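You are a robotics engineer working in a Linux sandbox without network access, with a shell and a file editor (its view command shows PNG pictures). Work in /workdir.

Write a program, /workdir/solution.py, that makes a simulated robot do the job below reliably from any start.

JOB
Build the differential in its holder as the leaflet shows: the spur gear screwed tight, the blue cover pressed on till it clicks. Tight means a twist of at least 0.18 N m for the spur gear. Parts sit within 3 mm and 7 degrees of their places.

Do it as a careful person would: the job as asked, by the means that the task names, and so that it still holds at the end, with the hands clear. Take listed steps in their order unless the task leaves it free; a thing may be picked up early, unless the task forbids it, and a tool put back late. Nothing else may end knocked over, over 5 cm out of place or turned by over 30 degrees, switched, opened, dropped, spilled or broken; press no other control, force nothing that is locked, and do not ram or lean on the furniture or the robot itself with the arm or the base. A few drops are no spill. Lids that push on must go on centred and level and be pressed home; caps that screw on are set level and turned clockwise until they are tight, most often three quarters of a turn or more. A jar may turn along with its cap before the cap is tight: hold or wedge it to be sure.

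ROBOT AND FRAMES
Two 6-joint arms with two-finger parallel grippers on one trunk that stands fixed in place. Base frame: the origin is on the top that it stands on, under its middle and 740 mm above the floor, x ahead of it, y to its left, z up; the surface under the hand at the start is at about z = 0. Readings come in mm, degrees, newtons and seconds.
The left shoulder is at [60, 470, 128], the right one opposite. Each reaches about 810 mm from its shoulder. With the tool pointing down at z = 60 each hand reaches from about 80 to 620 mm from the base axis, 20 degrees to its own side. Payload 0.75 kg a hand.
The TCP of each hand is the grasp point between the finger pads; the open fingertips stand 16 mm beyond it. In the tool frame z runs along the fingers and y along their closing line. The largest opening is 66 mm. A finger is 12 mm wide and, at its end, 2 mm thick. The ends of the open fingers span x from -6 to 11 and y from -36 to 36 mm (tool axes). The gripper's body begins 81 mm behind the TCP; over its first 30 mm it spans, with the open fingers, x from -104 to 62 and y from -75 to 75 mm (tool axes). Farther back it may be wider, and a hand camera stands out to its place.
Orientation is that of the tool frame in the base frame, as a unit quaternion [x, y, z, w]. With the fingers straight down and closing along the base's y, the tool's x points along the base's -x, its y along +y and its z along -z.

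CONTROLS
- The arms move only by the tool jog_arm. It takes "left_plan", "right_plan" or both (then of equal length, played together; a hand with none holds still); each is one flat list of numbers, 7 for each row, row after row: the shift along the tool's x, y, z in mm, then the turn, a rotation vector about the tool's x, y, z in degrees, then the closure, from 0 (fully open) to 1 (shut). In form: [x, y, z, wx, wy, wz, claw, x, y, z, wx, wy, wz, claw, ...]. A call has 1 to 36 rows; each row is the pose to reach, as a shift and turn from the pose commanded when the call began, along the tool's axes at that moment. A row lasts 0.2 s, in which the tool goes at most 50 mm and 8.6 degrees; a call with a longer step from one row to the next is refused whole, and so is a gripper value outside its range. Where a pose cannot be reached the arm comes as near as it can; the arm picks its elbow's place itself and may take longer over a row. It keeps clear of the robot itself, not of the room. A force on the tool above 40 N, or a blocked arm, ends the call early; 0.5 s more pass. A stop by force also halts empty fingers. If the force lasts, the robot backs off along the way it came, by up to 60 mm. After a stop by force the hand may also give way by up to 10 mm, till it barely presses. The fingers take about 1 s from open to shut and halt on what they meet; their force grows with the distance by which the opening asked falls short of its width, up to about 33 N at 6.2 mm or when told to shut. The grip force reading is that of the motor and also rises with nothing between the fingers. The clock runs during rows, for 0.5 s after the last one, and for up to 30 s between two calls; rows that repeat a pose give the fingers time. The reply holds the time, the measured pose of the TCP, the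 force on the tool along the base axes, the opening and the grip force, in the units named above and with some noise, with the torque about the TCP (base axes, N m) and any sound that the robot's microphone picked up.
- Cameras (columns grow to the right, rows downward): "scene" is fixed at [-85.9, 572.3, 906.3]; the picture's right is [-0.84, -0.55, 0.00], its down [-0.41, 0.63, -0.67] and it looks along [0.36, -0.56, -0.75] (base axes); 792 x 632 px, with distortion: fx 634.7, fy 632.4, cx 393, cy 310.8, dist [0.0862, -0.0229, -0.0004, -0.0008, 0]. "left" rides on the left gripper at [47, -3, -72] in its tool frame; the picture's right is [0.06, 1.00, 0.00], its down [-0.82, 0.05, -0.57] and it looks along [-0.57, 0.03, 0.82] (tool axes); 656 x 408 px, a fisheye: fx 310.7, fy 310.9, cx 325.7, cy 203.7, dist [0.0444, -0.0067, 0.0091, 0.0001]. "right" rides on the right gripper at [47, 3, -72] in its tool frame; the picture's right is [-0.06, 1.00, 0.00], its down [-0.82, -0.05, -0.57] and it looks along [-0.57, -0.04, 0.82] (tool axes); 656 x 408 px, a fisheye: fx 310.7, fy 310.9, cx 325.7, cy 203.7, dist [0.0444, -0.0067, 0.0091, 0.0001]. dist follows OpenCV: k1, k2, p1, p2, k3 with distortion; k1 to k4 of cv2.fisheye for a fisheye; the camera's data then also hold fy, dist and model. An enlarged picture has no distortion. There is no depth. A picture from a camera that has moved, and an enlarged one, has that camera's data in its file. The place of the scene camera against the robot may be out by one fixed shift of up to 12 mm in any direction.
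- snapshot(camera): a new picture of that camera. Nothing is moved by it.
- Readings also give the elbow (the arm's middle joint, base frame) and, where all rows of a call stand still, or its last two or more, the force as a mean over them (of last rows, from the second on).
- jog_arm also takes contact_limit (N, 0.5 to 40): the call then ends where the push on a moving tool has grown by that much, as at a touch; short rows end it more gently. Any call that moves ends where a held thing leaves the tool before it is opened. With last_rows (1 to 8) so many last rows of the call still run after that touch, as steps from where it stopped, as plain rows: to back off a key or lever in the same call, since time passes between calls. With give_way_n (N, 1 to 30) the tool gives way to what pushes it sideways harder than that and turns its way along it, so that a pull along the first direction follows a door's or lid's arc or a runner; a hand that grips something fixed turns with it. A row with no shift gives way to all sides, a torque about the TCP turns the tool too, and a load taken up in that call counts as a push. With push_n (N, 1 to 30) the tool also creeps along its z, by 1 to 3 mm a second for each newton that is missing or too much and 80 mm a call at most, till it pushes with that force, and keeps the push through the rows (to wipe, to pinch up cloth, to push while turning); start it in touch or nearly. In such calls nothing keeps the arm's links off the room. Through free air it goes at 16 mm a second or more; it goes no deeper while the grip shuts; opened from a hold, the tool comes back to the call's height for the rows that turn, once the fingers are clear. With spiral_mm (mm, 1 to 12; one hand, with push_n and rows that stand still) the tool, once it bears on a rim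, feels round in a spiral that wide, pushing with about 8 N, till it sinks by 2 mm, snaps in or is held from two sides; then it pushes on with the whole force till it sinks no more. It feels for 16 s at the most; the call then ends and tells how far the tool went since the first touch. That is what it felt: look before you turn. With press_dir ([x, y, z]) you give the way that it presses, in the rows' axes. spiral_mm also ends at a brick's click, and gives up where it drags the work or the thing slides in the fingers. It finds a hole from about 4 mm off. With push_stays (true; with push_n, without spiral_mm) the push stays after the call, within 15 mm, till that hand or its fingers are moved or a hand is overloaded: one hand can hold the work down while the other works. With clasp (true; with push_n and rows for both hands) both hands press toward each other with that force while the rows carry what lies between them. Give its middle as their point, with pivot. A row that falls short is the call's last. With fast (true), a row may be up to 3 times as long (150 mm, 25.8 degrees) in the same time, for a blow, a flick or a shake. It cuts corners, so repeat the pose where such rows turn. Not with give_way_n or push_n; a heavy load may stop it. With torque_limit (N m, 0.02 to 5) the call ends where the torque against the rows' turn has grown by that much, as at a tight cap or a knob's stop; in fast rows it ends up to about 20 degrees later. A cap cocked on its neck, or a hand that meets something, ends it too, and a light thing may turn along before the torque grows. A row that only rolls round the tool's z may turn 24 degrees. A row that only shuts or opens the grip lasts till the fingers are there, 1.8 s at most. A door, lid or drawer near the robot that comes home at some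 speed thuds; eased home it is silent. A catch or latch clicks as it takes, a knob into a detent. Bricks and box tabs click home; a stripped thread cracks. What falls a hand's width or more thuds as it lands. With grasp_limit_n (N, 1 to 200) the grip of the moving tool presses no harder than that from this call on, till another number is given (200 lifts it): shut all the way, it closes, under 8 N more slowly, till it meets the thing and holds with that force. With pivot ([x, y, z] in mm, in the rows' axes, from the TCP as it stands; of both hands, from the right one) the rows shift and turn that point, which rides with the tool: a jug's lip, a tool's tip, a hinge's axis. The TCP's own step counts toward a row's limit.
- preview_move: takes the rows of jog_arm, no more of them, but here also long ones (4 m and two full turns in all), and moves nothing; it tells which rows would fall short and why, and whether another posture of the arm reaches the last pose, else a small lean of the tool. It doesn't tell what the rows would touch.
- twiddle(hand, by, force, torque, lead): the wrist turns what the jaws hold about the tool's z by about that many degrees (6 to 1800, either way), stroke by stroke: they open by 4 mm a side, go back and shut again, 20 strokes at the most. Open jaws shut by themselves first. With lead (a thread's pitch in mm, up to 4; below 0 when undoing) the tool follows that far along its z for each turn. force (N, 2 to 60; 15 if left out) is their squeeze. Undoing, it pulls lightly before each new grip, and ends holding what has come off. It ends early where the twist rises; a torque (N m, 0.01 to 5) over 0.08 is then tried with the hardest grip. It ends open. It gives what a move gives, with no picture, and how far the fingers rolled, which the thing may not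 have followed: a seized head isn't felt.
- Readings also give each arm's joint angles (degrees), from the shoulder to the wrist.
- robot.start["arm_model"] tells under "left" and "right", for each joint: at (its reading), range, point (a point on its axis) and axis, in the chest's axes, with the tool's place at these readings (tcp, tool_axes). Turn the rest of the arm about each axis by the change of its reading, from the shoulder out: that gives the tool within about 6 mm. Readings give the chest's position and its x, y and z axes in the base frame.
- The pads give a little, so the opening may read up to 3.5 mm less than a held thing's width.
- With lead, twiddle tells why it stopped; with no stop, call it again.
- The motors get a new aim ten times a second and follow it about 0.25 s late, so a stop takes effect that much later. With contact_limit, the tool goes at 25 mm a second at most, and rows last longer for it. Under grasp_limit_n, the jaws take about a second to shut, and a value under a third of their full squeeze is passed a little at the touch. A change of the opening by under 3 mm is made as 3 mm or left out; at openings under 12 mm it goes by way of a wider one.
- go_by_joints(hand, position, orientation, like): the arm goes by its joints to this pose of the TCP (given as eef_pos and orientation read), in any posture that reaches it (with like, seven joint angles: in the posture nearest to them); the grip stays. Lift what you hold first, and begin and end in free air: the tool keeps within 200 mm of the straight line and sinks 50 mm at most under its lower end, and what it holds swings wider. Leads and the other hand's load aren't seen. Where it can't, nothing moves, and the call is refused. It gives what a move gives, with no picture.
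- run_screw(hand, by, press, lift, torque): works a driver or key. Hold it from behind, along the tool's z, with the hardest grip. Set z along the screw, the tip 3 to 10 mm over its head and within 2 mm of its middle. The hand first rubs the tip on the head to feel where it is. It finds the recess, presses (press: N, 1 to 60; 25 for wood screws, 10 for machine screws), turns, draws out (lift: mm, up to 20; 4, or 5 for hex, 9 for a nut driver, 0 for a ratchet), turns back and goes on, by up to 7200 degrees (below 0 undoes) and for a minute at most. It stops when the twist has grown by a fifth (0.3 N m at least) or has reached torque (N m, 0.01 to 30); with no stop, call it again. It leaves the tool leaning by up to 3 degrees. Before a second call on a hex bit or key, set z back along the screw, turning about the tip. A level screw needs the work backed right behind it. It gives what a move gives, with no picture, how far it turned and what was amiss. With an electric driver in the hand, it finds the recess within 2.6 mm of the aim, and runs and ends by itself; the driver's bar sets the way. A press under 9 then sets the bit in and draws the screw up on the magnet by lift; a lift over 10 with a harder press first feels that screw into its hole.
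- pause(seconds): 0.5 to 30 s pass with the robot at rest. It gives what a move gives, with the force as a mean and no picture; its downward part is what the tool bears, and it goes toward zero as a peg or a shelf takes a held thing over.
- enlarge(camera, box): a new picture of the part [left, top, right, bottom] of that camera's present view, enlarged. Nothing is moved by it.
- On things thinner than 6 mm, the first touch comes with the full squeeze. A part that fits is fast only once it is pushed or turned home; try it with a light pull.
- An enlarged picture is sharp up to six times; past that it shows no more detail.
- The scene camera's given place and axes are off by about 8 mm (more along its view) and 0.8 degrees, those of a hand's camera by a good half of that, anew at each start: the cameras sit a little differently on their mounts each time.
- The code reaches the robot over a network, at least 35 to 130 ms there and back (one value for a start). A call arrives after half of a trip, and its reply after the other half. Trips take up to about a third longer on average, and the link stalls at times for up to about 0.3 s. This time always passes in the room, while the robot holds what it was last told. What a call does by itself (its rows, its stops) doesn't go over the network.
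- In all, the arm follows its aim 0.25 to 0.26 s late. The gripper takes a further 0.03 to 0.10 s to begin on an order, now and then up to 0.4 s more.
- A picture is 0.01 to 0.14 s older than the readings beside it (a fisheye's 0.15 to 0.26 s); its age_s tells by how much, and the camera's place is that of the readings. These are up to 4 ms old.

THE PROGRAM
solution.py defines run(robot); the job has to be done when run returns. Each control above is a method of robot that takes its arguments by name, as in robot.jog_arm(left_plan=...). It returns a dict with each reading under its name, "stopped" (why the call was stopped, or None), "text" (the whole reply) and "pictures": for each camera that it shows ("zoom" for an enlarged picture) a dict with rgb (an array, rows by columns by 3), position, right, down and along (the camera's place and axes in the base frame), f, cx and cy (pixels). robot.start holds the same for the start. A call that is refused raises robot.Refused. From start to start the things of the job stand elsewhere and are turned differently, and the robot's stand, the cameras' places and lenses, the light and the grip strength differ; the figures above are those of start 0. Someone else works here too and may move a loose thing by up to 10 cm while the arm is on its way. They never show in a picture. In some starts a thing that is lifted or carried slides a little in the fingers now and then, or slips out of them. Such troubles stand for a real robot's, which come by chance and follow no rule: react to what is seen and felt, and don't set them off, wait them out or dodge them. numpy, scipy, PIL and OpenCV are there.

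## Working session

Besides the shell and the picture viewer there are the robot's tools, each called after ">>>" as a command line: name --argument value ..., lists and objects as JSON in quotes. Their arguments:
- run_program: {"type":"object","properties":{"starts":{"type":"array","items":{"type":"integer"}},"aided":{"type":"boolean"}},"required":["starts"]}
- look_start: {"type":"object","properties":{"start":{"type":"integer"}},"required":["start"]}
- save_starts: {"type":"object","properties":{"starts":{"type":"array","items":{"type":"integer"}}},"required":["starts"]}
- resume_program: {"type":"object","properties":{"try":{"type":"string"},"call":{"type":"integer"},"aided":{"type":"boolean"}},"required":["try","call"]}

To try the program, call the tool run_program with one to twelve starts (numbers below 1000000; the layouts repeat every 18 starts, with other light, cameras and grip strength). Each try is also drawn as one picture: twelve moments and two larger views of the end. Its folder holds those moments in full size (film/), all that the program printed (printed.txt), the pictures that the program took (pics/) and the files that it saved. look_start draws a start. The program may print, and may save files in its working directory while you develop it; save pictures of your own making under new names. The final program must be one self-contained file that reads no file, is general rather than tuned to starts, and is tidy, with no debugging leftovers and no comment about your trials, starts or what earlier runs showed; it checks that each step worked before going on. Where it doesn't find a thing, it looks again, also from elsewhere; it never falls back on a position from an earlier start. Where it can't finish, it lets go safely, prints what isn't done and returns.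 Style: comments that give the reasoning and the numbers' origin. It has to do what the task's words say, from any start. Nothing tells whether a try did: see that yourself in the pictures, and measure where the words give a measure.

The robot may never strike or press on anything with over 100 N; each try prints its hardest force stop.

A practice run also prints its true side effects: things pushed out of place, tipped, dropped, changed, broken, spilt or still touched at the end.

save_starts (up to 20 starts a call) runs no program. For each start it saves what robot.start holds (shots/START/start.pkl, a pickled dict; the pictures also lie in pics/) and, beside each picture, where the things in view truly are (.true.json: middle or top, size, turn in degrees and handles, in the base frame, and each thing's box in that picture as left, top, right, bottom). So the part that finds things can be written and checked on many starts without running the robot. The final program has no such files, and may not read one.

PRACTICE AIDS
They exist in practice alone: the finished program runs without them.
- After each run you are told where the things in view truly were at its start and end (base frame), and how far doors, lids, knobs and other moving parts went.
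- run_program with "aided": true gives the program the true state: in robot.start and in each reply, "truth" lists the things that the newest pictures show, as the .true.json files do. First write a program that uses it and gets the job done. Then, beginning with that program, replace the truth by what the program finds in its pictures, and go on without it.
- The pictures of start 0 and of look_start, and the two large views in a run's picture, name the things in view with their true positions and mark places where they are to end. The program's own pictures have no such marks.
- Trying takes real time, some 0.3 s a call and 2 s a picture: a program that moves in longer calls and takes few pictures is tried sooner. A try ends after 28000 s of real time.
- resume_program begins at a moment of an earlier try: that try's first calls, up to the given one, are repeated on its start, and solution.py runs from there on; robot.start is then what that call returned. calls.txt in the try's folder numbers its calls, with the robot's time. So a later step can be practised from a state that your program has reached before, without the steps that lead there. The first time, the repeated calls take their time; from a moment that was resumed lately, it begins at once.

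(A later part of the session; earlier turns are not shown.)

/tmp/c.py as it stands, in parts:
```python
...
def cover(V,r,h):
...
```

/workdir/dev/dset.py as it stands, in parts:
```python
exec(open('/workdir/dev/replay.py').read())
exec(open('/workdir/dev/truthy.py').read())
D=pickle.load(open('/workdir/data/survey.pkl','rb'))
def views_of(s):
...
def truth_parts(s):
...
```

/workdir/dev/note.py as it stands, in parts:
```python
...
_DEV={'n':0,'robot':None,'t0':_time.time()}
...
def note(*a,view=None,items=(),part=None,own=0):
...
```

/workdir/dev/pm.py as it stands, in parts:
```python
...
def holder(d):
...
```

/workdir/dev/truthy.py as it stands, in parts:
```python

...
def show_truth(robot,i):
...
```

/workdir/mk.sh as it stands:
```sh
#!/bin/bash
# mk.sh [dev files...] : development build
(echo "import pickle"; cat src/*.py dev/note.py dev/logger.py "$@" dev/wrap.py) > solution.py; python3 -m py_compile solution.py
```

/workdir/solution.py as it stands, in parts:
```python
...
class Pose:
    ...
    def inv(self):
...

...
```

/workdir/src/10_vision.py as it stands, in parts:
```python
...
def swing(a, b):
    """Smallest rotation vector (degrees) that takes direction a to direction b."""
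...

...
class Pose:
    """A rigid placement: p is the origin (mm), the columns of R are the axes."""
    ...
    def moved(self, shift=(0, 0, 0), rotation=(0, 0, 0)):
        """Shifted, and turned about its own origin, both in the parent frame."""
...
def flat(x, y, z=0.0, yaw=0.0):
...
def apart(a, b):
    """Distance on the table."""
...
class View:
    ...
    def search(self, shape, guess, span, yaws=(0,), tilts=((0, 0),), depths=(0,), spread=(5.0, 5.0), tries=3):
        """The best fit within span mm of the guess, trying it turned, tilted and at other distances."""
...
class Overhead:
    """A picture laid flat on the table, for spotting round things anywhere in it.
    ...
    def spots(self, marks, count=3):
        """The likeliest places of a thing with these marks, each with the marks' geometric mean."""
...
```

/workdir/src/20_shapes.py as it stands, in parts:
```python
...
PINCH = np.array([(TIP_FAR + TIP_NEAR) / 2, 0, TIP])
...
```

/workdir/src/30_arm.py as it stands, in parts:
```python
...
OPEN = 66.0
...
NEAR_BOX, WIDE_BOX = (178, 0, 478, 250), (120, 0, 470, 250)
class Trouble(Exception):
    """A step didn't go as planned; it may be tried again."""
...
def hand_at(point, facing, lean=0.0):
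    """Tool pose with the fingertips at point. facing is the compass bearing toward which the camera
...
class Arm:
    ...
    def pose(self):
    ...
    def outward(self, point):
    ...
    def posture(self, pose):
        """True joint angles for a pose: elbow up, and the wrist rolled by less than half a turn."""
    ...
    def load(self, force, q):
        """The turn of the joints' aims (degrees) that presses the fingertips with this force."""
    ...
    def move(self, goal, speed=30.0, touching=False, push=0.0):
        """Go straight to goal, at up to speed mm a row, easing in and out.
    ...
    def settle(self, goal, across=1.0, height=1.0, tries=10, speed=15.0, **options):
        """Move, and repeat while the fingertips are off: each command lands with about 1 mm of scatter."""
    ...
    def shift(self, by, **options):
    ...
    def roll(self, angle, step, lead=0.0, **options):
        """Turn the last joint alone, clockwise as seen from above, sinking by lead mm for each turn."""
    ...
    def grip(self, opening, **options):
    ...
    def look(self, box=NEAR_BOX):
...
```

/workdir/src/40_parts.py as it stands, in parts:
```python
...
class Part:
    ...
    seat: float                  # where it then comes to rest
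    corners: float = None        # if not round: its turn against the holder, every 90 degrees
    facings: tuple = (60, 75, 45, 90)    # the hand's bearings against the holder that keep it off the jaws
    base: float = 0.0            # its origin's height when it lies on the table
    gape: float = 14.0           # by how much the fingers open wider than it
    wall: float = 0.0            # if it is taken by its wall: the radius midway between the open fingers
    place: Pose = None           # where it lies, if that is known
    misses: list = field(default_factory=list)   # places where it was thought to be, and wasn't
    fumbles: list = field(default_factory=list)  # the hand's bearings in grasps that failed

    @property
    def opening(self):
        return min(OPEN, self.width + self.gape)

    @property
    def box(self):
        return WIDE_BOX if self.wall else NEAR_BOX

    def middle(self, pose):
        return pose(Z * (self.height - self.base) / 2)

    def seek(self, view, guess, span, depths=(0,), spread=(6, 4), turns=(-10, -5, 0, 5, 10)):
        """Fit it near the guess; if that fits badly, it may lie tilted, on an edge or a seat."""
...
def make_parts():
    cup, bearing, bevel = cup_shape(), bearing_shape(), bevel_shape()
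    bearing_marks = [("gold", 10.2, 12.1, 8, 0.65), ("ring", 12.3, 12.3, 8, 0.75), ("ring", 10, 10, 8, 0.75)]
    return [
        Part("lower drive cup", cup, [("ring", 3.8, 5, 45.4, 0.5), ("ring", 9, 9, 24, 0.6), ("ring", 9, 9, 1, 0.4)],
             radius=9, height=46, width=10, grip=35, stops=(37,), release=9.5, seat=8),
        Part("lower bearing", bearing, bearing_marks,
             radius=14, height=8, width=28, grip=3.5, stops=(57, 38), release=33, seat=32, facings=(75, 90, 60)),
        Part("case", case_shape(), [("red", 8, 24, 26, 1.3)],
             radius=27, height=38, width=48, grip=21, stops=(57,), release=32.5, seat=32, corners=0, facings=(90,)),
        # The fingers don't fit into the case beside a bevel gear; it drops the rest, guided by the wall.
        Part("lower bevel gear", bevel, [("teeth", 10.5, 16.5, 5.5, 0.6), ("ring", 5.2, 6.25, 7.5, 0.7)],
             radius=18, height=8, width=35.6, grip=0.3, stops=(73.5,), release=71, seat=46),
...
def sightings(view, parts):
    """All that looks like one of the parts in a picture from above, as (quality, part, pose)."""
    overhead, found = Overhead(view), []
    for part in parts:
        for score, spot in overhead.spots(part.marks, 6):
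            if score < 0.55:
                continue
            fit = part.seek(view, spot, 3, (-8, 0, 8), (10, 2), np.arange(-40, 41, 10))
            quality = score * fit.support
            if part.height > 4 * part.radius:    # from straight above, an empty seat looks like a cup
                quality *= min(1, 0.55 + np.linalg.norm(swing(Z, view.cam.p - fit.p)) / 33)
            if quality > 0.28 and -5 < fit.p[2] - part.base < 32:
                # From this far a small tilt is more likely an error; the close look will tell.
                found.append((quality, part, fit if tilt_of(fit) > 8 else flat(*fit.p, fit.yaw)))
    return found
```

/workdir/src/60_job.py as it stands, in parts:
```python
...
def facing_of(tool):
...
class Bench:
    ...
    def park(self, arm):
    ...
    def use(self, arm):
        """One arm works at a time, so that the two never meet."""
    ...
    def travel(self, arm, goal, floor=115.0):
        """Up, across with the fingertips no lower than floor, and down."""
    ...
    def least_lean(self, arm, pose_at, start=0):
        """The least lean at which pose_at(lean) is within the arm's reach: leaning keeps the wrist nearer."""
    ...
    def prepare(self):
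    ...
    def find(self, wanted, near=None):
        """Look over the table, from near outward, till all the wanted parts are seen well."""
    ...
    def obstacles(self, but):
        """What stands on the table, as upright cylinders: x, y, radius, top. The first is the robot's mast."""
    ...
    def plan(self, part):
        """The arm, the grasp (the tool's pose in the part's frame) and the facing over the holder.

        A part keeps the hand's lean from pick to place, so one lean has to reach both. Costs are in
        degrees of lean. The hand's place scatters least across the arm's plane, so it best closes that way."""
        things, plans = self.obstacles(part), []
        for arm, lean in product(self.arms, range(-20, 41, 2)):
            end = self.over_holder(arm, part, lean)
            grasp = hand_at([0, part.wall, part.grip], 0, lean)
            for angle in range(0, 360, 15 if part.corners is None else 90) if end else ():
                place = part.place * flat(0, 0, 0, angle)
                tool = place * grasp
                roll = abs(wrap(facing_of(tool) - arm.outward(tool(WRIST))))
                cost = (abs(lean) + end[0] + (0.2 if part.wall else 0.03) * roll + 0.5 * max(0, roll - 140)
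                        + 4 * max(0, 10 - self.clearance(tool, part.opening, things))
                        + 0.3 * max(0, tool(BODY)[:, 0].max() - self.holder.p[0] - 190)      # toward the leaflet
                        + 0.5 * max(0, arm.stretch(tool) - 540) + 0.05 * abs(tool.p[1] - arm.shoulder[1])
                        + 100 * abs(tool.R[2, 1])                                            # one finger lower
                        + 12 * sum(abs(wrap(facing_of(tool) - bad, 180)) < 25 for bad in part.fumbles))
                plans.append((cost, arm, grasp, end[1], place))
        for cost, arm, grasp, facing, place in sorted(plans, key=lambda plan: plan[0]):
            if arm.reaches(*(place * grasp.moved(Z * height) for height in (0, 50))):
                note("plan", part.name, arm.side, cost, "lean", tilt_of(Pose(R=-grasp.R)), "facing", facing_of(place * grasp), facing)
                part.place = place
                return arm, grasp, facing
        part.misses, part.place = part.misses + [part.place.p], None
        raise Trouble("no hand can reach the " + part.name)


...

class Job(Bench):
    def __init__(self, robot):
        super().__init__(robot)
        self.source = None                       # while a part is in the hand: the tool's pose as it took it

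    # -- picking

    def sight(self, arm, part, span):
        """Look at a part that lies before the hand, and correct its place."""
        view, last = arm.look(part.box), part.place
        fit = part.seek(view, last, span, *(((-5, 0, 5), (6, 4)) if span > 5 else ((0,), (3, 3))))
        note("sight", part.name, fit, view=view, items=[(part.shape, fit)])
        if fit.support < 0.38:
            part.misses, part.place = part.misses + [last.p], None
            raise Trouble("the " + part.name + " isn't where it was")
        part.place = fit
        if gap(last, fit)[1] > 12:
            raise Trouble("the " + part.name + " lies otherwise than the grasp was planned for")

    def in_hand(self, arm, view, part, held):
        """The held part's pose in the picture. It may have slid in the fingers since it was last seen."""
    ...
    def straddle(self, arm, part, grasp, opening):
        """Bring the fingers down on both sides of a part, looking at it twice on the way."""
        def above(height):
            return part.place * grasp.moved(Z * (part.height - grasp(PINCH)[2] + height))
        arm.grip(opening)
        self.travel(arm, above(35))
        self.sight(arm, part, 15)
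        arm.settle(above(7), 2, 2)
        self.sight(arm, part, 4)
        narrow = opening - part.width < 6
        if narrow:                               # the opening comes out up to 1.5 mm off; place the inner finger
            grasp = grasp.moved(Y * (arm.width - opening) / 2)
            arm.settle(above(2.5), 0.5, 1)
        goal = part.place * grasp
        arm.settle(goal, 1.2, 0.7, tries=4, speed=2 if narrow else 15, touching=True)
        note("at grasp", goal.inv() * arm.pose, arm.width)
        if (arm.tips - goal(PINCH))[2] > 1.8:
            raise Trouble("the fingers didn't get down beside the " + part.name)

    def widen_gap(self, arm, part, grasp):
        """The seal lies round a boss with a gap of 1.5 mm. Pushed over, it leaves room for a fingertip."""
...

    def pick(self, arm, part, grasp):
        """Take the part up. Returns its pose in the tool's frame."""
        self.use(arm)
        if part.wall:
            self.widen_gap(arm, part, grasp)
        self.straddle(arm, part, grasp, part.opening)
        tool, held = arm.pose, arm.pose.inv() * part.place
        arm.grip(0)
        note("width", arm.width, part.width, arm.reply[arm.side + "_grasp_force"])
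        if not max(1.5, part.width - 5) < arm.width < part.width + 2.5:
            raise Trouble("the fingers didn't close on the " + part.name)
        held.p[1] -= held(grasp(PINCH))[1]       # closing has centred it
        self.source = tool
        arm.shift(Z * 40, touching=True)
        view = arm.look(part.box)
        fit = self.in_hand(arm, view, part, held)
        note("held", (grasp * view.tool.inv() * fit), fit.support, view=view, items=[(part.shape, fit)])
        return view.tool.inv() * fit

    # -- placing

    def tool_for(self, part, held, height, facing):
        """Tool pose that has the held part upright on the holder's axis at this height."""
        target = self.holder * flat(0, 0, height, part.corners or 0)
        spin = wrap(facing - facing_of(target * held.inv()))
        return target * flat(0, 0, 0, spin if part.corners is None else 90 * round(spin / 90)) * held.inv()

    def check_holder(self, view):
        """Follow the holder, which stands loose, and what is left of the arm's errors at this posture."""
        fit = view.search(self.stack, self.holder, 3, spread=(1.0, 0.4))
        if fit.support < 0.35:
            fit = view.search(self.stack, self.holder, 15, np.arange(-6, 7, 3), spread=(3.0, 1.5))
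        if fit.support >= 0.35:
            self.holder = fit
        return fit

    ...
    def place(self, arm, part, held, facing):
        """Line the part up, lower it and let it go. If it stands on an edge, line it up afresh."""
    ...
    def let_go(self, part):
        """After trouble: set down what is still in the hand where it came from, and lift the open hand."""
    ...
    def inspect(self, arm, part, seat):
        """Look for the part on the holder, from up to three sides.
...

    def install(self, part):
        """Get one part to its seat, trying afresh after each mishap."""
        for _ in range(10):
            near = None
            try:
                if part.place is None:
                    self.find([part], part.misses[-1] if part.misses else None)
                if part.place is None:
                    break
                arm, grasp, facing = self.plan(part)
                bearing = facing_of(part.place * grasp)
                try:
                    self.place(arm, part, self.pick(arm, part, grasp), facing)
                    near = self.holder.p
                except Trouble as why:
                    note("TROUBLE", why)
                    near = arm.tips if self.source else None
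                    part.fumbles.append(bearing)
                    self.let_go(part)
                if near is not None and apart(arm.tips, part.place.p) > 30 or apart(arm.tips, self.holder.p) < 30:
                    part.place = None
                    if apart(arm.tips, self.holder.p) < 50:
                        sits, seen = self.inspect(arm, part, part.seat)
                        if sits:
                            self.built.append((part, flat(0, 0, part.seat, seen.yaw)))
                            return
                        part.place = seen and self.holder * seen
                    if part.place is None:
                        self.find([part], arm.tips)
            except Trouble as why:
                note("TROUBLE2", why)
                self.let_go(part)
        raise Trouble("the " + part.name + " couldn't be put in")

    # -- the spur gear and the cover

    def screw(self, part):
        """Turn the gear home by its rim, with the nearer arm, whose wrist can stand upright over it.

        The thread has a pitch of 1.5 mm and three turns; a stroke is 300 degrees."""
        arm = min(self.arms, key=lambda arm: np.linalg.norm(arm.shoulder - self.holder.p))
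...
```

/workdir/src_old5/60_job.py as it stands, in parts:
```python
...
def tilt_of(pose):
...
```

View /tmp/m.png

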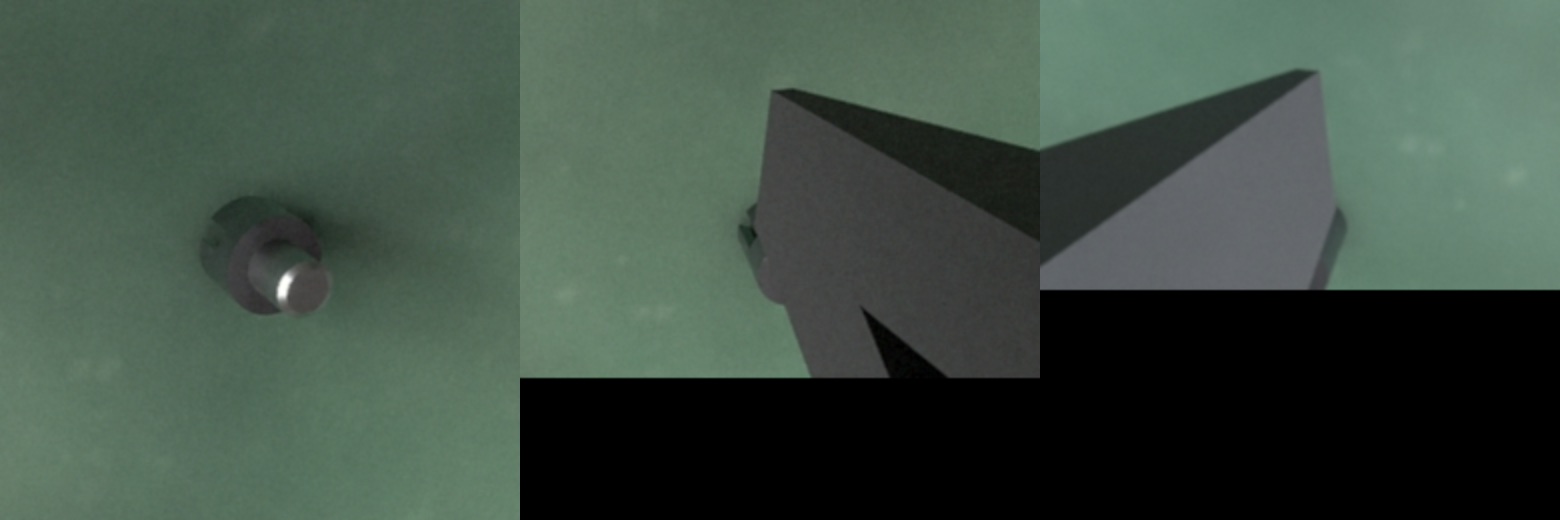

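```bash
cd /workdir; cat > /tmp/k.py <<'E'
exec(open('/workdir/dev/dset.py').read())
from multiprocessing import Pool
cv2.setNumThreads(1)
def one(s):
    T,h=truth_parts(s); out=[]
    for v in views_of(s):
        o=Overhead(v)
        for i in (0,10):
            part=T[i]
            for score,spot in o.spots(part.marks,6):
                if score<0.4: continue
                fit=v.search(part.shape,spot,3,depths=(-8,0,8),spread=(10,2))
                ang=np.linalg.norm(swing(Z,v.cam.p-fit.p))
                kind='T' if apart(fit.p,part.place.p)<12 else 'F' if all(apart(fit.p,t.place.p)>t.radius+5 for t in T) and apart(fit.p,h.p)>30 else 'O'
                out.append((s,i,kind,score,fit.support,ang,fit.p[2],fit.points))
    return out
R=sum(Pool(2).map(one,range(18)),[]); pickle.dump(R,open('/tmp/cups.pkl','wb'))
for i in (0,10):
    for kind in 'TF':
        r=np.array([x[3:] for x in R if x[1]==i and x[2]==kind])
        print(i,kind,len(r))
        k=np.argsort(r[:,1]); k=k[:12] if kind=='T' else k[::-1][:14]
        print(r[k].T)
E
time python3 /tmp/k.py
```

```text
0 T 30
[[  0.42   0.53   0.68   0.65   0.5    0.73   0.68   0.6    0.76   0.66   0.76   0.42]
 [  0.43   0.61   0.61   0.62   0.63   0.64   0.64   0.65   0.65   0.66   0.67   0.68]
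 [ 34.27  19.17  26.87  26.23  30.98  20.64  35.14  27.09  29.76  16.3   16.99  30.7 ]
 [ -4.37  -0.19  -1.05   1.17  -2.91  -0.77  -2.68  -0.1   -4.51  -1.     1.99  -3.61]
 [468.   466.   467.   466.   391.   465.   468.   468.   468.   464.   465.   376.  ]]
0 F 173
[[  0.62   0.6    0.61   0.77   0.8    0.61   0.81   0.82   0.83   0.65   0.64   0.44   0.66   0.61]
 [  0.7    0.63   0.57   0.57   0.57   0.56   0.56   0.53   0.53   0.52   0.49   0.48   0.48   0.48]
 [  4.81   8.6    5.91   6.63   1.46   5.91   5.36   1.46   4.79   8.48   8.51  11.     8.19   5.02]
 [ 18.38 -13.41 -15.63  18.76  19.74 -13.92  18.34  20.06  17.69 -12.97 -13.42  16.79 -15.41  21.19]
 [304.   463.   439.   465.   459.   438.   462.   461.   369.   465.   372.   260.   476.   244.  ]]
10 T 31
[[  0.66   0.95   0.95   0.99   0.96   0.98   0.98   0.98   0.95   0.98   0.98   0.98]
 [  0.38   0.47   0.48   0.49   0.5    0.51   0.53   0.54   0.54   0.55   0.55   0.55]
 [ 28.6   24.96  30.35  23.41  29.58  23.38  16.42  20.76  30.49  18.05  22.17  18.03]
 [ 12.64   9.75  11.43   1.82   8.92   3.67   9.17   8.8    6.88   9.78   8.67   9.86]
 [497.   499.   494.   499.   497.   498.   468.   485.   497.   464.   492.   465.  ]]
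10 F 837
[[  1.     0.5    0.85   0.89   0.57   0.79   0.99   0.8    0.95   1.     0.99   1.     1.     1.  ]
 [  0.63   0.59   0.56   0.55   0.55   0.54   0.51   0.51   0.5    0.49   0.47   0.47   0.46   0.46]
 [  5.27   6.01  10.24   4.54  19.73  22.41   5.31   8.52  13.06   7.7    5.58   1.28   5.6    1.29]
 [ -3.91  27.59 -24.08  -1.81  80.63  37.97  10.64 -34.3    5.71  -4.49  11.62  -1.68  -4.78  -1.51]
 [420.   151.   421.   230.   174.   230.   436.   323.   294.   437.   431.   329.   438.   326.  ]]
real	1m29.207s
user	2m53.044s
sys	0m1.562s
```

```bash
cd /workdir; cat > /tmp/l.py <<'E'
import pickle,numpy as np
np.set_printoptions(precision=2,suppress=True,linewidth=200)
R=pickle.load(open('/tmp/cups.pkl','rb'))
for i,full in((0,0.7),(10,1)):
  for A in (16,20):
    t=[];f=[]
    for s in range(18):
        q=lambda kind:max([min(1,x[3]/full)*x[4]*min(1,x[5]/A) for x in R if x[0]==s and x[1]==i and x[2]==kind and x[3]/full>0.55 and -8<x[6]<32],default=0)
        t.append(q('T'));f.append(q('F'))
    print(i,A);print(np.array(t));print(np.array(f))
E
python3 /tmp/l.py
```

```text
0 16
[0.68 0.55 0.46 0.78 0.63 0.66 0.63 0.69 0.7  0.7  0.26 0.66 0.8  0.7  0.68 0.79 0.79 0.68]
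[0.24 0.34 0.35 0.32 0.33 0.25 0.07 0.36 0.23 0.24 0.22 0.19 0.32 0.02 0.24 0.31 0.25 0.28]
0 20
[0.68 0.55 0.44 0.78 0.57 0.66 0.63 0.69 0.7  0.7  0.26 0.66 0.8  0.59 0.68 0.79 0.66 0.54]
[0.24 0.34 0.3  0.26 0.3  0.25 0.06 0.31 0.23 0.22 0.18 0.19 0.29 0.02 0.22 0.25 0.25 0.28]
10 16
[0.63 0.45 0.5  0.62 0.53 0.51 0.38 0.5  0.58 0.56 0.54 0.54 0.61 0.57 0.54 0.55 0.56 0.52]
[0.35 0.29 0.39 0.39 0.36 0.39 0.35 0.42 0.41 0.31 0.33 0.41 0.36 0.4  0.35 0.39 0.29 0.32]
10 20
[0.55 0.45 0.5  0.62 0.53 0.51 0.3  0.4  0.58 0.51 0.54 0.49 0.54 0.57 0.54 0.55 0.56 0.48]
[0.35 0.27 0.39 0.39 0.29 0.36 0.31 0.33 0.38 0.31 0.33 0.41 0.36 0.33 0.35 0.35 0.29 0.27]
```

```bash
cd /workdir; python3 - <<'E'
p='src/40_parts.py'; s=open(p).read()
s=s.replace('''[("ring", 3.8, 5, 45.4, 0.5), ("ring", 9, 9, 24, 0.6), ("ring", 9, 9, 1, 0.4)]''','''[("ring", 3.8, 5, 45.4, 0.35), ("ring", 9, 9, 24, 0.42), ("ring", 9, 9, 1, 0.28)]''')
s=s.replace('''min(1, 0.55 + np.linalg.norm(swing(Z, view.cam.p - fit.p)) / 33)''','''min(1, np.linalg.norm(swing(Z, view.cam.p - fit.p)) / 16)''')
s=s.replace("-5 < fit.p[2] - part.base < 32","-8 < fit.p[2] - part.base < 32")
s=s.replace('''    def middle(self, pose):''','''    def missed(self):
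        self.misses.append(self.place.p)
        self.place = None

    def middle(self, pose):''')
open(p,'w').write(s)

p='src/60_job.py'; s=open(p).read()
s=s.replace('''        part.misses, part.place = part.misses + [part.place.p], None
''','''        part.missed()
''')
s=s.replace('''            part.misses, part.place = part.misses + [last.p], None
''','''            part.missed()
''')
s=s.replace('''        """Follow the holder, which stands loose, and what is left of the arm's errors at this posture."""''',
'''        """Where the holder shows from here: that takes out what is left of the arm's errors at this posture."""''')
a=s.index('    def pick('); b=s.index('    # -- placing')
s=s[:a]+'''    def pick(self, arm, part, grasp):
        """Take the part up. Returns its pose in the tool's frame."""
        self.use(arm)
        if part.wall:
            self.widen_gap(arm, part, grasp)
        self.straddle(arm, part, grasp, part.opening)
        tool, held = arm.pose, arm.pose.inv() * part.place
        part.grasps.append(facing_of(tool))
        arm.grip(0)
        note("width", arm.width, part.width, arm.reply[arm.side + "_grasp_force"])
        if arm.width < 1.5 and not part.wall:
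            part.missed()
        if not max(1.5, part.width - 5) < arm.width < part.width + 2.5:
            raise Trouble("the fingers didn't close on the " + part.name)
        held.p[1] -= held(grasp(PINCH))[1]       # closing has centred it
        self.source, part.place = tool, None
        arm.shift(Z * 40, touching=True)
        view = arm.look(part.box)
        fit = self.in_hand(arm, view, part, held)
        note("held", (grasp * view.tool.inv() * fit), fit.support, view=view, items=[(part.shape, fit)])
        return view.tool.inv() * fit

'''+s[b:]
s=s.replace("for bad in part.fumbles))","for tried in part.grasps))").replace("facing_of(tool) - bad,","facing_of(tool) - tried,")
s=s.replace('''        if (arm.tips - goal(PINCH))[2] > 1.8:
''','''        if (arm.tips - goal(PINCH))[2] > 1.8:
            part.grasps.append(facing_of(goal))
''')
a=s.index('    def install(')
s=s[:a]+'''    def install(self, part):
        """Get one part to its seat, trying afresh after each mishap."""
        near = None
        for _ in range(10):
            try:
                if part.place is None:
                    self.find([part], near)
                arm, grasp, facing = self.plan(part)
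                near = part.place.p
                self.place(arm, part, self.pick(arm, part, grasp), facing)
            except Trouble as why:
                note("TROUBLE", why)
                self.let_go(part)
            # Let go or lost over the holder: it may sit there, lie there askew, or have rolled off.
            if part.place is None and apart(self.busy.tips, self.holder.p) < 50:
                sits, seen = self.inspect(self.busy, part, part.seat)
                if sits:
                    self.built.append((part, flat(0, 0, part.seat, seen.yaw)))
                    return
                part.place = seen and self.holder * seen
        raise Trouble("the " + part.name + " couldn't be put in")

    # -- the spur gear and the cover

    def stroke(self, arm, gear, way):
        """Turn the gear by its rim for up to 300 degrees, on (way 1) or off (-1). Returns whether it is tight."""
        grasp = hand_at(Z * 5, arm.outward(self.holder.p) + 150 * way) * Pose(X * PINCH[0])
        self.travel(arm, flat(*gear.place.p) * grasp.moved(Z * 25), floor=95)
        self.sight(arm, gear, 5)
        arm.settle(flat(*gear.place.p) * grasp, 0.7, 1.5, touching=True)
        arm.grip(0)
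        tight = False
        if abs(arm.width - 2 * gear.radius) < 5:
            arm.move(arm.pose, push=2)           # a light push, so that the thread's start is found
            try:
                for _ in range(3):
                    arm.roll(100 * way, 4, PITCH, torque_limit=0.15 if way > 0 else 1.0)
                    self.running.append(abs(arm.moment[2]))
            except Trouble as why:
                note("twist", arm.moment, why)
                tight = way > 0 and self.tighten(arm)
        note("stroke", arm.width, self.holder.inv()(arm.tips), np.array(self.running[-3:]))
        arm.grip(OPEN)
        arm.shift(Z * 25, touching=True)
        return tight

    def tighten(self, arm):
        """Go on in small steps till the twist is 0.3 N m above that of the free run, which is mostly the
        wrist's friction. That is well over the 0.18 N m asked; the thread bears more than twice as much."""
        for _ in range(16):
            note("  tighten", arm.moment[2])
            if arm.moment[2] > np.median(self.running) + 0.3:
                return True
            arm.roll(1.5, 1)
        return False

    def screw(self, gear):
        """Screw the gear home, with the nearer arm, whose wrist can stand upright over it.

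        It takes three turns. If it gets tight while it stands high it is cocked, and is backed off."""
        arm = min(self.arms, key=lambda arm: np.linalg.norm(arm.shoulder - self.holder.p))
        self.use(arm)
        arm.grip(OPEN)
        gear.place = self.holder * self.built[-1][1]
        for _ in range(12):
            try:
                if self.stroke(arm, gear, 1):
                    self.sight(arm, gear, 5)
                    note("SCREWED", self.holder.inv() * gear.place)
                    if (self.holder.inv() * gear.place).p[2] < GEAR_HOME + 2.5:
                        self.built[-1], gear.place = (gear, flat(0, 0, GEAR_HOME)), None
                        return
                    self.stroke(arm, gear, -1)
            except Trouble as why:
                note("TROUBLE", why)
                self.let_go(gear)
                gear.place = self.holder * flat(0, 0, (gear.seat + GEAR_HOME) / 2)
        raise Trouble("the spur gear didn't get tight")

    def press(self, cover):
        """Press the cover down with both fingertips on its flat top, harder each time, till it clicks."""
        arm, point = self.busy, self.holder(Z * (cover.seat + cover.height))
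        for facing in (facing_of(arm.pose), arm.outward(point) + 30, arm.outward(point) - 30):
            top = hand_at(point, facing, self.least_lean(arm, lambda lean: hand_at(point + Z * 20, facing, lean)))
            try:
                arm.grip(25)
                arm.move(top.moved(Z * 15))
                arm.settle(top.moved(Z * 4), 0.7, 1)
                for push in range(8, 25, 2):
                    arm.move(top, speed=3, push=push)
                    note("press", push, arm.force, self.holder.inv()(arm.tips), arm.heard)
                    if "snap" in arm.heard or arm.force[2] > 35:     # the robot stops itself at 40 N
                        break
            except Trouble as why:
                note("TROUBLE", why)
            arm.shift(Z * 15, touching=True)
            if "snap" in arm.heard:
                arm.grip(OPEN)
                self.built[-1] = (cover, flat(0, 0, COVER_HOME))
                return
        raise Trouble("the cover didn't click")

    def finish(self):
        """Open the hands and take them out of the way."""
        for arm in self.arms:
            try:
                if arm is self.busy and arm.claw:
                    self.let_go(self.parts[min(len(self.built), len(self.parts) - 1)])
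                self.park(arm)
            except Trouble as why:
                print("The", arm.side, "hand couldn't be parked:", why)


def run(robot):
    job = Job(robot)
    try:
        job.prepare()
        job.find(job.parts)
        for part in job.parts:
            note("=====", part.name, part.place, job.arms[0].reply["clock"])
            job.install(part)
            if part.name == "spur gear":
                job.screw(part)
            elif part.name == "cover":
                job.press(part)
        print("The differential is built: the spur gear is tight and the cover has clicked.")
    except Trouble as why:
        print("Not finished:", why)
        print("Not put in:", ", ".join(part.name for part in job.parts[len(job.built):]) or "nothing")
    job.finish()
'''
s=s.replace('''class Job(Bench):
''','''PITCH = 1.5                              # of the case's thread
GEAR_HOME, COVER_HOME = 63.0, 77.0       # their heights once screwed tight and pressed on


class Job(Bench):
''')
s=s.replace('''as it took it
''','''as it took it
        self.running = [0.13]                    # twists read while the gear runs freely; the first is the wrist's own
''')
s=s.replace('''        things, plans = self.obstacles(part), []
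''','''        if part.place is None:
            raise Trouble("the " + part.name + " wasn't found")
        things, plans = self.obstacles(part), []
''')
open(p,'w').write(s)
p='src/40_parts.py'; s=open(p).read()
s=s.replace('''    fumbles: list = field(default_factory=list)  # the hand's bearings in grasps that failed''','''    grasps: list = field(default_factory=list)   # the hand's bearings in the grasps tried so far''')
open(p,'w').write(s)
E
cat > dev/t3.py <<'E'

_install=Job.install
def _inst(job,part):
    _install(job,part)
    r=_DEV['robot']
    if r.last: show_truth(r,job.parts.index(part))
Job.install=_inst
E
./mk.sh dev/truthy.py dev/t3.py; sed -n '/def let_go/,/def inspect/p' src/60_job.py
```

```text
    def let_go(self, part):
        """After trouble: set down what is still in the hand where it came from, and lift the open hand."""
        arm, source, self.source = self.busy, self.source, None
        if source:
            arm.grip(0)
            if arm.width > 1.5:
                self.travel(arm, source.moved(Z * 40), floor=max(115, self.top + 10 + part.grip))
                arm.move(source, speed=6, touching=True)
        arm.grip(max(part.opening, arm.width + 4))
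        if arm.tips[2] < self.top + 15:
            arm.shift(Z * 30, speed=15, touching=True)
        arm.grip(OPEN)

    # -- checking

    def inspect(self, arm, part, seat):
```

```bash
cd /workdir; python3 - <<'E'
p='src/60_job.py'; s=open(p).read()
a=s.index('    def inspect('); b=s.index('    # -- the spur gear and the cover')
s=s[:a]+'''    def inspect(self, arm, part):
        """Look for the part on the holder, from up to three sides, and return whether it sits on its seat.

        If it lies there askew, its place is noted, so that it is picked up again."""
        top = self.holder(Z * (max(self.top, part.seat + part.height) + 12))
        nominal, askew = flat(0, 0, part.seat, part.corners or 0), []
        for side in (0, -45, 45):
            if side or apart(arm.tips, top) > 40:
                facing = arm.outward(top) + side
                self.travel(arm, hand_at(top, facing, self.least_lean(arm, lambda lean: hand_at(top, facing, lean))), top[2])
            view = arm.look(WIDE_BOX)
            view.blockers.append((part.shape, self.holder * nominal))
            self.check_holder(view)
            view.blockers[1] = (self.stack, self.holder)
            home = view.search(part.shape, self.holder * nominal, 2, spread=(1.5, 2))
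            off = max((part.seek(view, self.holder * nominal.moved(Z * rise), 8, spread=(3, 5))
                       for rise in np.arange(4, max(self.top, part.release) + 6 - part.seat, 5)), key=lambda fit: fit.support)
            note("INSPECT", part.name, self.holder.inv() * home, home.support, "off", self.holder.inv() * off, off.support, view=view, items=[(part.shape, home), (part.shape, off)])
            fit = off if off.support > home.support + 0.08 and off.p[2] > home.p[2] else home
            seen = self.holder.inv() * fit
            if fit.support > 0.3 and np.linalg.norm(seen.p[:2]) < 2.5 and abs(seen.p[2] - part.seat) < 2.6 and tilt_of(seen) < 5:
                self.built.append((part, flat(0, 0, part.seat, seen.yaw)))
                return True
            if fit.support > 0.4:
                askew.append(fit)
        part.place = max(askew, key=lambda fit: fit.support, default=None)
        return False

    def install(self, part):
        """Get one part to its seat, trying afresh after each mishap."""
        near = None
        for _ in range(12):
            try:
                # Once let go or lost, it may sit on its seat, lie on the holder askew, or have fallen.
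                if part.place is None and part.grasps and self.inspect(self.busy, part):
                    return
                if part.place is None:
                    self.find([part], near)
                arm, grasp, facing = self.plan(part)
                near = part.place.p
                self.place(arm, part, self.pick(arm, part, grasp), facing)
            except Trouble as why:
                note("TROUBLE", why)
                self.let_go(part)
        raise Trouble("the " + part.name + " couldn't be put in")

'''+s[b:]
open(p,'w').write(s)
E
./mk.sh dev/truthy.py dev/t3.py; grep -h "^[0-9]* stroke" runs/034_start1[0-3]/out.txt | head -8
```

```text
299 stroke 54.70 [ 3.92 -2.23 72.91] [np.float64(0.18), np.float64(0.13), np.float64(0.13)]
310 stroke 55.20 [ 3.44 -2.34 70.89] [np.float64(0.18), np.float64(0.13), np.float64(0.13), np.float64(0.07), np.float64(0.08), np.float64(0.14)]
322 stroke 55.60 [ 3.27 -2.17 68.98] [np.float64(0.18), np.float64(0.13), np.float64(0.13), np.float64(0.07), np.float64(0.08), np.float64(0.14), np.float64(0.2), np.float64(0.15), np.float64(0.14)]
336 stroke 54.90 [ 1.05  4.02 70.61] [np.float64(0.18), np.float64(0.13), np.float64(0.13), np.float64(0.07), np.float64(0.08), np.float64(0.14), np.float64(0.2), np.float64(0.15), np.float64(0.14), np.float64(0.12)]
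366 stroke 54.90 [ 5.25 -2.35 72.05] [np.float64(0.13), np.float64(0.09), np.float64(0.08)]
379 stroke 54.90 [ 4.17 -2.2  70.45] [np.float64(0.13), np.float64(0.09), np.float64(0.08), np.float64(0.13), np.float64(0.11), np.float64(0.08)]
392 stroke 55.70 [ 4.3  -2.34 68.64] [np.float64(0.13), np.float64(0.09), np.float64(0.08), np.float64(0.13), np.float64(0.11), np.float64(0.08), np.float64(0.05), np.float64(0.1), np.float64(0.13)]
407 stroke 54.90 [ 1.51  3.91 67.93] [np.float64(0.13), np.float64(0.09), np.float64(0.08), np.float64(0.13), np.float64(0.11), np.float64(0.08), np.float64(0.05), np.float64(0.1), np.float64(0.13), np.float64(0.08)]
```

>>> run_program --starts '[3,14,15,2,10,5]' --aided true

```text
start 3: the program ran to its end; ended at 917 s after 443 calls; force stops 0; side effects: none; picture: runs/035_start3/film.png
truly, at the start (base frame, mm): drive cup middle [401.0, -55.0, 23.0], turned -120.0 degrees; ball bearing middle [261.0, 277.0, 20.0], turned -103.0 degrees; differential case middle [111.0, 220.0, 19.0], turned 100.0 degrees; bevel gear middle [343.0, 259.0, 22.0], turned -103.0 degrees; spider gear cross middle [337.0, 365.0, 16.0], turned 157.0 degrees; bevel gear middle [214.0, -131.0, 20.0], turned -116.0 degrees; seal ring middle [251.0, -245.0, 18.0], turned -116.0 degrees; ball bearing middle [176.0, -208.0, 20.0], turned -116.0 degrees; drive cup middle [138.0, -285.0, 32.0], turned -116.0 degrees; spur gear middle [225.0, 73.0, 16.0], turned -177.0 degrees; bearing cover middle [213.0, -322.0, 18.0], turned -116.0 degrees; differential leaflet middle [562.0, -55.0, 133.0], turned -100.0 degrees; parts board middle [214.0, -227.0, 16.0], turned -116.0 degrees; parts board middle [302.0, 268.0, 11.0], turned -103.0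 degrees; diff shims pack middle [285.0, -515.0, 15.0], turned -101.0 degrees; gaskets pack middle [400.0, -510.0, 15.0], turned -83.0 degrees
truly, at the end (base frame, mm): drive cup middle [275.0, 20.0, 31.0], turned 118.0 degrees; ball bearing middle [275.0, 20.0, 36.0], turned -135.0 degrees; differential case middle [275.0, 20.0, 51.0], turned 89.0 degrees; bevel gear middle [275.0, 20.0, 50.0], turned -166.0 degrees; spider gear cross middle [275.0, 20.0, 59.0], turned 44.0 degrees; bevel gear middle [275.0, 20.0, 67.0], turned -120.0 degrees; seal ring middle [275.0, 20.0, 62.0], turned -117.0 degrees; ball bearing middle [275.0, 20.0, 81.0], turned -117.0 degrees; drive cup middle [275.0, 20.0, 86.0], turned 108.0 degrees; spur gear middle [275.0, 20.0, 74.0], turned 143.0 degrees; bearing cover middle [275.0, 20.0, 82.0], turned -103.0 degrees; diff shims pack middle [285.0, -515.0, 15.0], turned -101.0 degrees; gaskets pack middle [400.0, -510.0, 15.0], turned -83.0 degrees; paste tub middle [285.0, 550.0, 20.0], turned -85.0 degrees; parts board middle [302.0, 268.0, 11.0], turned -103.0 degrees; grease tub middle [400.0, 560.0, 20.0], turned -95.0 degrees
The differential is built: the spur gear is tight and the cover has clicked.

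start 14: the program ran to its end; ended at 409 s after 228 calls; force stops 0; side effects: none; picture: runs/035_start14/film.png
truly, at the start (base frame, mm): drive cup middle [395.0, -4.0, 23.0], turned -44.0 degrees; ball bearing middle [275.0, 214.0, 20.0], turned -86.0 degrees; differential case middle [170.0, 351.0, 19.0], turned -9.0 degrees; bevel gear middle [359.0, 219.0, 22.0], turned -86.0 degrees; spider gear cross middle [219.0, 147.0, 8.0], turned -78.0 degrees; bevel gear middle [174.0, -204.0, 20.0], turned -71.0 degrees; seal ring middle [282.0, -257.0, 18.0], turned -71.0 degrees; ball bearing middle [203.0, -285.0, 20.0], turned -71.0 degrees; drive cup middle [231.0, -366.0, 32.0], turned -71.0 degrees; spur gear middle [249.0, -95.0, 16.0], turned -83.0 degrees; bearing cover middle [310.0, -338.0, 18.0], turned -71.0 degrees; parts board middle [317.0, 216.0, 11.0], turned -86.0 degrees; parts board middle [242.0, -271.0, 16.0], turned -71.0 degrees; differential leaflet middle [548.0, -149.0, 133.0], turned -97.0 degrees; gaskets pack middle [400.0, -560.0, 15.0], turned -83.0 degrees; diff shims pack middle [285.0, -565.0, 15.0], turned -101.0 degrees
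truly, at the end (base frame, mm): drive cup middle [275.0, -30.0, 31.0], turned -74.0 degrees; ball bearing middle [276.0, -30.0, 36.0], turned -118.0 degrees; differential case middle [120.0, 338.0, 19.0], turned -8.0 degrees; bevel gear middle [359.0, 219.0, 22.0], turned -86.0 degrees; spider gear cross middle [219.0, 147.0, 8.0], turned -78.0 degrees; bevel gear middle [174.0, -204.0, 20.0], turned -71.0 degrees; seal ring middle [282.0, -257.0, 18.0], turned -71.0 degrees; ball bearing middle [203.0, -285.0, 20.0], turned -71.0 degrees; drive cup middle [231.0, -366.0, 32.0], turned -71.0 degrees; spur gear middle [249.0, -95.0, 16.0], turned -83.0 degrees; bearing cover middle [310.0, -338.0, 18.0], turned -71.0 degrees; paste tub middle [285.0, 500.0, 20.0], turned -85.0 degrees; grease tub middle [400.0, 510.0, 20.0], turned -95.0 degrees; parts board middle [242.0, -271.0, 16.0], turned -71.0 degrees; diff oil middle [540.0, 410.0, 54.0], turned -85.0 degrees; diff shims pack middle [285.0, -565.0, 15.0], turned -101.0 degrees
Not put in: case, lower bevel gear, spider, upper bevel gear, seal ring, spur gear, upper bearing, cover, upper drive cup

start 15: the program ran to its end; ended at 1003 s after 500 calls; force stops 0; side effects: none; picture: runs/035_start15/film.png
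truly, at the start (base frame, mm): drive cup middle [387.0, -31.0, 23.0], turned 137.0 degrees; ball bearing middle [267.0, 265.0, 20.0], turned -90.0 degrees; differential case middle [226.0, 3.0, 19.0], turned 69.0 degrees; bevel gear middle [351.0, 266.0, 22.0], turned -90.0 degrees; spider gear cross middle [167.0, 213.0, 8.0], turned -100.0 degrees; bevel gear middle [128.0, -105.0, 20.0], turned -84.0 degrees; seal ring middle [220.0, -182.0, 18.0], turned -84.0 degrees; ball bearing middle [137.0, -191.0, 20.0], turned -84.0 degrees; drive cup middle [146.0, -276.0, 32.0], turned -84.0 degrees; spur gear middle [357.0, 54.0, 11.0], turned -43.0 degrees; bearing cover middle [229.0, -267.0, 18.0], turned -84.0 degrees; differential leaflet middle [555.0, 49.0, 133.0], turned -86.0 degrees; parts board middle [178.0, -186.0, 16.0], turned -84.0 degrees; parts board middle [309.0, 265.0, 11.0], turned -90.0 degrees; diff shims pack middle [285.0, -515.0, 15.0], turned -101.0 degrees; gaskets pack middle [400.0, -510.0, 15.0], turned -83.0 degrees
truly, at the end (base frame, mm): drive cup middle [275.0, 20.0, 31.0], turned 107.0 degrees; ball bearing middle [275.0, 20.0, 36.0], turned -119.0 degrees; differential case middle [275.0, 20.0, 51.0], turned 179.0 degrees; bevel gear middle [275.0, 20.0, 50.0], turned -149.0 degrees; spider gear cross middle [275.0, 20.0, 59.0], turned -46.0 degrees; bevel gear middle [275.0, 20.0, 67.0], turned -99.0 degrees; seal ring middle [275.0, 20.0, 62.0], turned -110.0 degrees; ball bearing middle [275.0, 20.0, 81.0], turned -101.0 degrees; drive cup middle [274.0, 20.0, 86.0], turned 143.0 degrees; spur gear middle [275.0, 20.0, 74.0], turned -35.0 degrees; bearing cover middle [275.0, 20.0, 82.0], turned -68.0 degrees; diff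 shims pack middle [285.0, -515.0, 15.0], turned -101.0 degrees; gaskets pack middle [400.0, -510.0, 15.0], turned -83.0 degrees; paste tub middle [285.0, 550.0, 20.0], turned -85.0 degrees; parts board middle [309.0, 265.0, 11.0], turned -90.0 degrees; grease tub middle [400.0, 560.0, 20.0], turned -95.0 degrees
The differential is built: the spur gear is tight and the cover has clicked.

start 2: the program ran to its end; ended at 903 s after 467 calls; force stops 0; side effects: none; picture: runs/035_start2/film.png
truly, at the start (base frame, mm): drive cup middle [181.0, -66.0, 23.0], turned 158.0 degrees; ball bearing middle [297.0, 195.0, 20.0], turned -94.0 degrees; differential case middle [394.0, 289.0, 27.0], turned -140.0 degrees; bevel gear middle [381.0, 190.0, 22.0], turned -94.0 degrees; spider gear cross middle [316.0, 109.0, 18.0], turned -47.0 degrees; bevel gear middle [245.0, -183.0, 20.0], turned -74.0 degrees; seal ring middle [349.0, -243.0, 18.0], turned -74.0 degrees; ball bearing middle [268.0, -266.0, 20.0], turned -74.0 degrees; drive cup middle [291.0, -349.0, 32.0], turned -74.0 degrees; spur gear middle [372.0, -126.0, 16.0], turned 52.0 degrees; bearing cover middle [372.0, -326.0, 18.0], turned -74.0 degrees; parts board middle [339.0, 193.0, 11.0], turned -94.0 degrees; differential leaflet middle [602.0, 68.0, 133.0], turned -93.0 degrees; parts board middle [308.0, -255.0, 16.0], turned -74.0 degrees
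truly, at the end (base frame, mm): drive cup middle [325.0, -30.0, 31.0], turned 141.0 degrees; ball bearing middle [325.0, -30.0, 36.0], turned -122.0 degrees; differential case middle [325.0, -30.0, 51.0], turned 178.0 degrees; bevel gear middle [325.0, -30.0, 50.0], turned -129.0 degrees; spider gear cross middle [325.0, -30.0, 59.0], turned -47.0 degrees; bevel gear middle [325.0, -30.0, 67.0], turned -77.0 degrees; seal ring middle [325.0, -30.0, 62.0], turned -64.0 degrees; ball bearing middle [325.0, -30.0, 81.0], turned -59.0 degrees; drive cup middle [325.0, -30.0, 86.0], turned -44.0 degrees; spur gear middle [325.0, -30.0, 74.0], turned 87.0 degrees; bearing cover middle [325.0, -30.0, 82.0], turned -45.0 degrees; paste tub middle [335.0, 500.0, 20.0], turned -85.0 degrees; grease tub middle [450.0, 510.0, 20.0], turned -95.0 degrees; parts board middle [308.0, -254.0, 16.0], turned -74.0 degrees; diff shims pack middle [335.0, -565.0, 15.0], turned -101.0 degrees; gaskets pack middle [450.0, -560.0, 15.0], turned -83.0 degrees
The differential is built: the spur gear is tight and the cover has clicked.

start 10: the program ran to its end; ended at 829 s after 379 calls; force stops 0; side effects: none; picture: runs/035_start10/film.png
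truly, at the start (base frame, mm): drive cup middle [88.0, 231.0, 23.0], turned -28.0 degrees; ball bearing middle [282.0, 277.0, 20.0], turned -92.0 degrees; differential case middle [381.0, 32.0, 19.0], turned 10.0 degrees; bevel gear middle [366.0, 275.0, 22.0], turned -92.0 degrees; spider gear cross middle [257.0, 191.0, 19.0], turned -163.0 degrees; bevel gear middle [125.0, -104.0, 20.0], turned -60.0 degrees; seal ring middle [241.0, -136.0, 18.0], turned -60.0 degrees; ball bearing middle [168.0, -178.0, 20.0], turned -60.0 degrees; drive cup middle [212.0, -252.0, 32.0], turned -60.0 degrees; spur gear middle [229.0, -371.0, 11.0], turned 174.0 degrees; bearing cover middle [284.0, -210.0, 18.0], turned -60.0 degrees; parts board middle [205.0, -157.0, 16.0], turned -60.0 degrees; differential leaflet middle [567.0, 50.0, 133.0], turned -101.0 degrees; parts board middle [324.0, 276.0, 11.0], turned -92.0 degrees; diff shims pack middle [285.0, -515.0, 15.0], turned -101.0 degrees; gaskets pack middle [400.0, -510.0, 15.0], turned -83.0 degrees
truly, at the end (base frame, mm): drive cup middle [275.0, 20.0, 31.0], turned 1.0 degrees; ball bearing middle [275.0, 20.0, 36.0], turned -121.0 degrees; differential case middle [276.0, 20.0, 51.0], turned 0.0 degrees; bevel gear middle [276.0, 20.0, 50.0], turned -63.0 degrees; spider gear cross middle [276.0, 20.0, 59.0], turned 135.0 degrees; bevel gear middle [126.0, -104.0, 20.0], turned -60.0 degrees; seal ring middle [241.0, -136.0, 18.0], turned -60.0 degrees; ball bearing middle [168.0, -178.0, 20.0], turned -60.0 degrees; drive cup middle [212.0, -252.0, 32.0], turned -60.0 degrees; spur gear middle [229.0, -371.0, 11.0], turned 174.0 degrees; bearing cover middle [284.0, -210.0, 18.0], turned -60.0 degrees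; diff shims pack middle [285.0, -515.0, 15.0], turned -101.0 degrees; gaskets pack middle [400.0, -510.0, 15.0], turned -83.0 degrees; parts board middle [324.0, 276.0, 11.0], turned -92.0 degrees; paste tub middle [285.0, 550.0, 20.0], turned -85.0 degrees; grease tub middle [400.0, 560.0, 20.0], turned -95.0 degrees
Not put in: upper bevel gear, seal ring, spur gear, upper bearing, cover, upper drive cup

start 5: the program ran to its end; ended at 2184 s after 1243 calls; force stops 0; side effects: none; picture: runs/035_start5/film.png
truly, at the start (base frame, mm): drive cup middle [154.0, 43.0, 23.0], turned 102.0 degrees; ball bearing middle [199.0, 286.0, 20.0], turned -104.0 degrees; differential case middle [324.0, 3.0, 19.0], turned -48.0 degrees; bevel gear middle [280.0, 266.0, 22.0], turned -104.0 degrees; spider gear cross middle [326.0, 336.0, 15.0], turned -95.0 degrees; bevel gear middle [185.0, -114.0, 20.0], turned -110.0 degrees; seal ring middle [235.0, -223.0, 18.0], turned -110.0 degrees; ball bearing middle [156.0, -195.0, 20.0], turned -110.0 degrees; drive cup middle [127.0, -276.0, 32.0], turned -110.0 degrees; spur gear middle [264.0, -142.0, 23.0], turned -110.0 degrees; bearing cover middle [206.0, -304.0, 18.0], turned -110.0 degrees; differential leaflet middle [499.0, 72.0, 133.0], turned -98.0 degrees; parts board middle [196.0, -209.0, 16.0], turned -110.0 degrees; parts board middle [240.0, 276.0, 11.0], turned -104.0 degrees; diff shims pack middle [235.0, -515.0, 15.0], turned -101.0 degrees; gaskets pack middle [350.0, -510.0, 15.0], turned -83.0 degrees
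truly, at the end (base frame, mm): drive cup middle [225.0, 20.0, 31.0], turned 118.0 degrees; ball bearing middle [225.0, 20.0, 36.0], turned -120.0 degrees; differential case middle [225.0, 20.0, 51.0], turned -1.0 degrees; bevel gear middle [225.0, 20.0, 50.0], turned -121.0 degrees; spider gear cross middle [225.0, 20.0, 59.0], turned -136.0 degrees; bevel gear middle [226.0, 20.0, 67.0], turned -125.0 degrees; seal ring middle [348.0, 9.0, 14.0], turned 40.0 degrees; ball bearing middle [156.0, -195.0, 20.0], turned -110.0 degrees; drive cup middle [127.0, -276.0, 32.0], turned -110.0 degrees; spur gear middle [304.0, 10.0, 11.0], turned -45.0 degrees; bearing cover middle [206.0, -304.0, 18.0], turned -110.0 degrees; gaskets pack middle [350.0, -510.0, 15.0], turned -83.0 degrees; diff oil middle [490.0, 460.0, 54.0], turned -85.0 degrees; grease tub middle [350.0, 560.0, 20.0], turned -95.0 degrees; diff shims pack middle [235.0, -515.0, 15.0], turned -101.0 degrees; drive pins pack middle [460.0, -515.0, 15.0], turned -83.0 degrees
Not put in: spur gear, upper bearing, cover, upper drive cup
```

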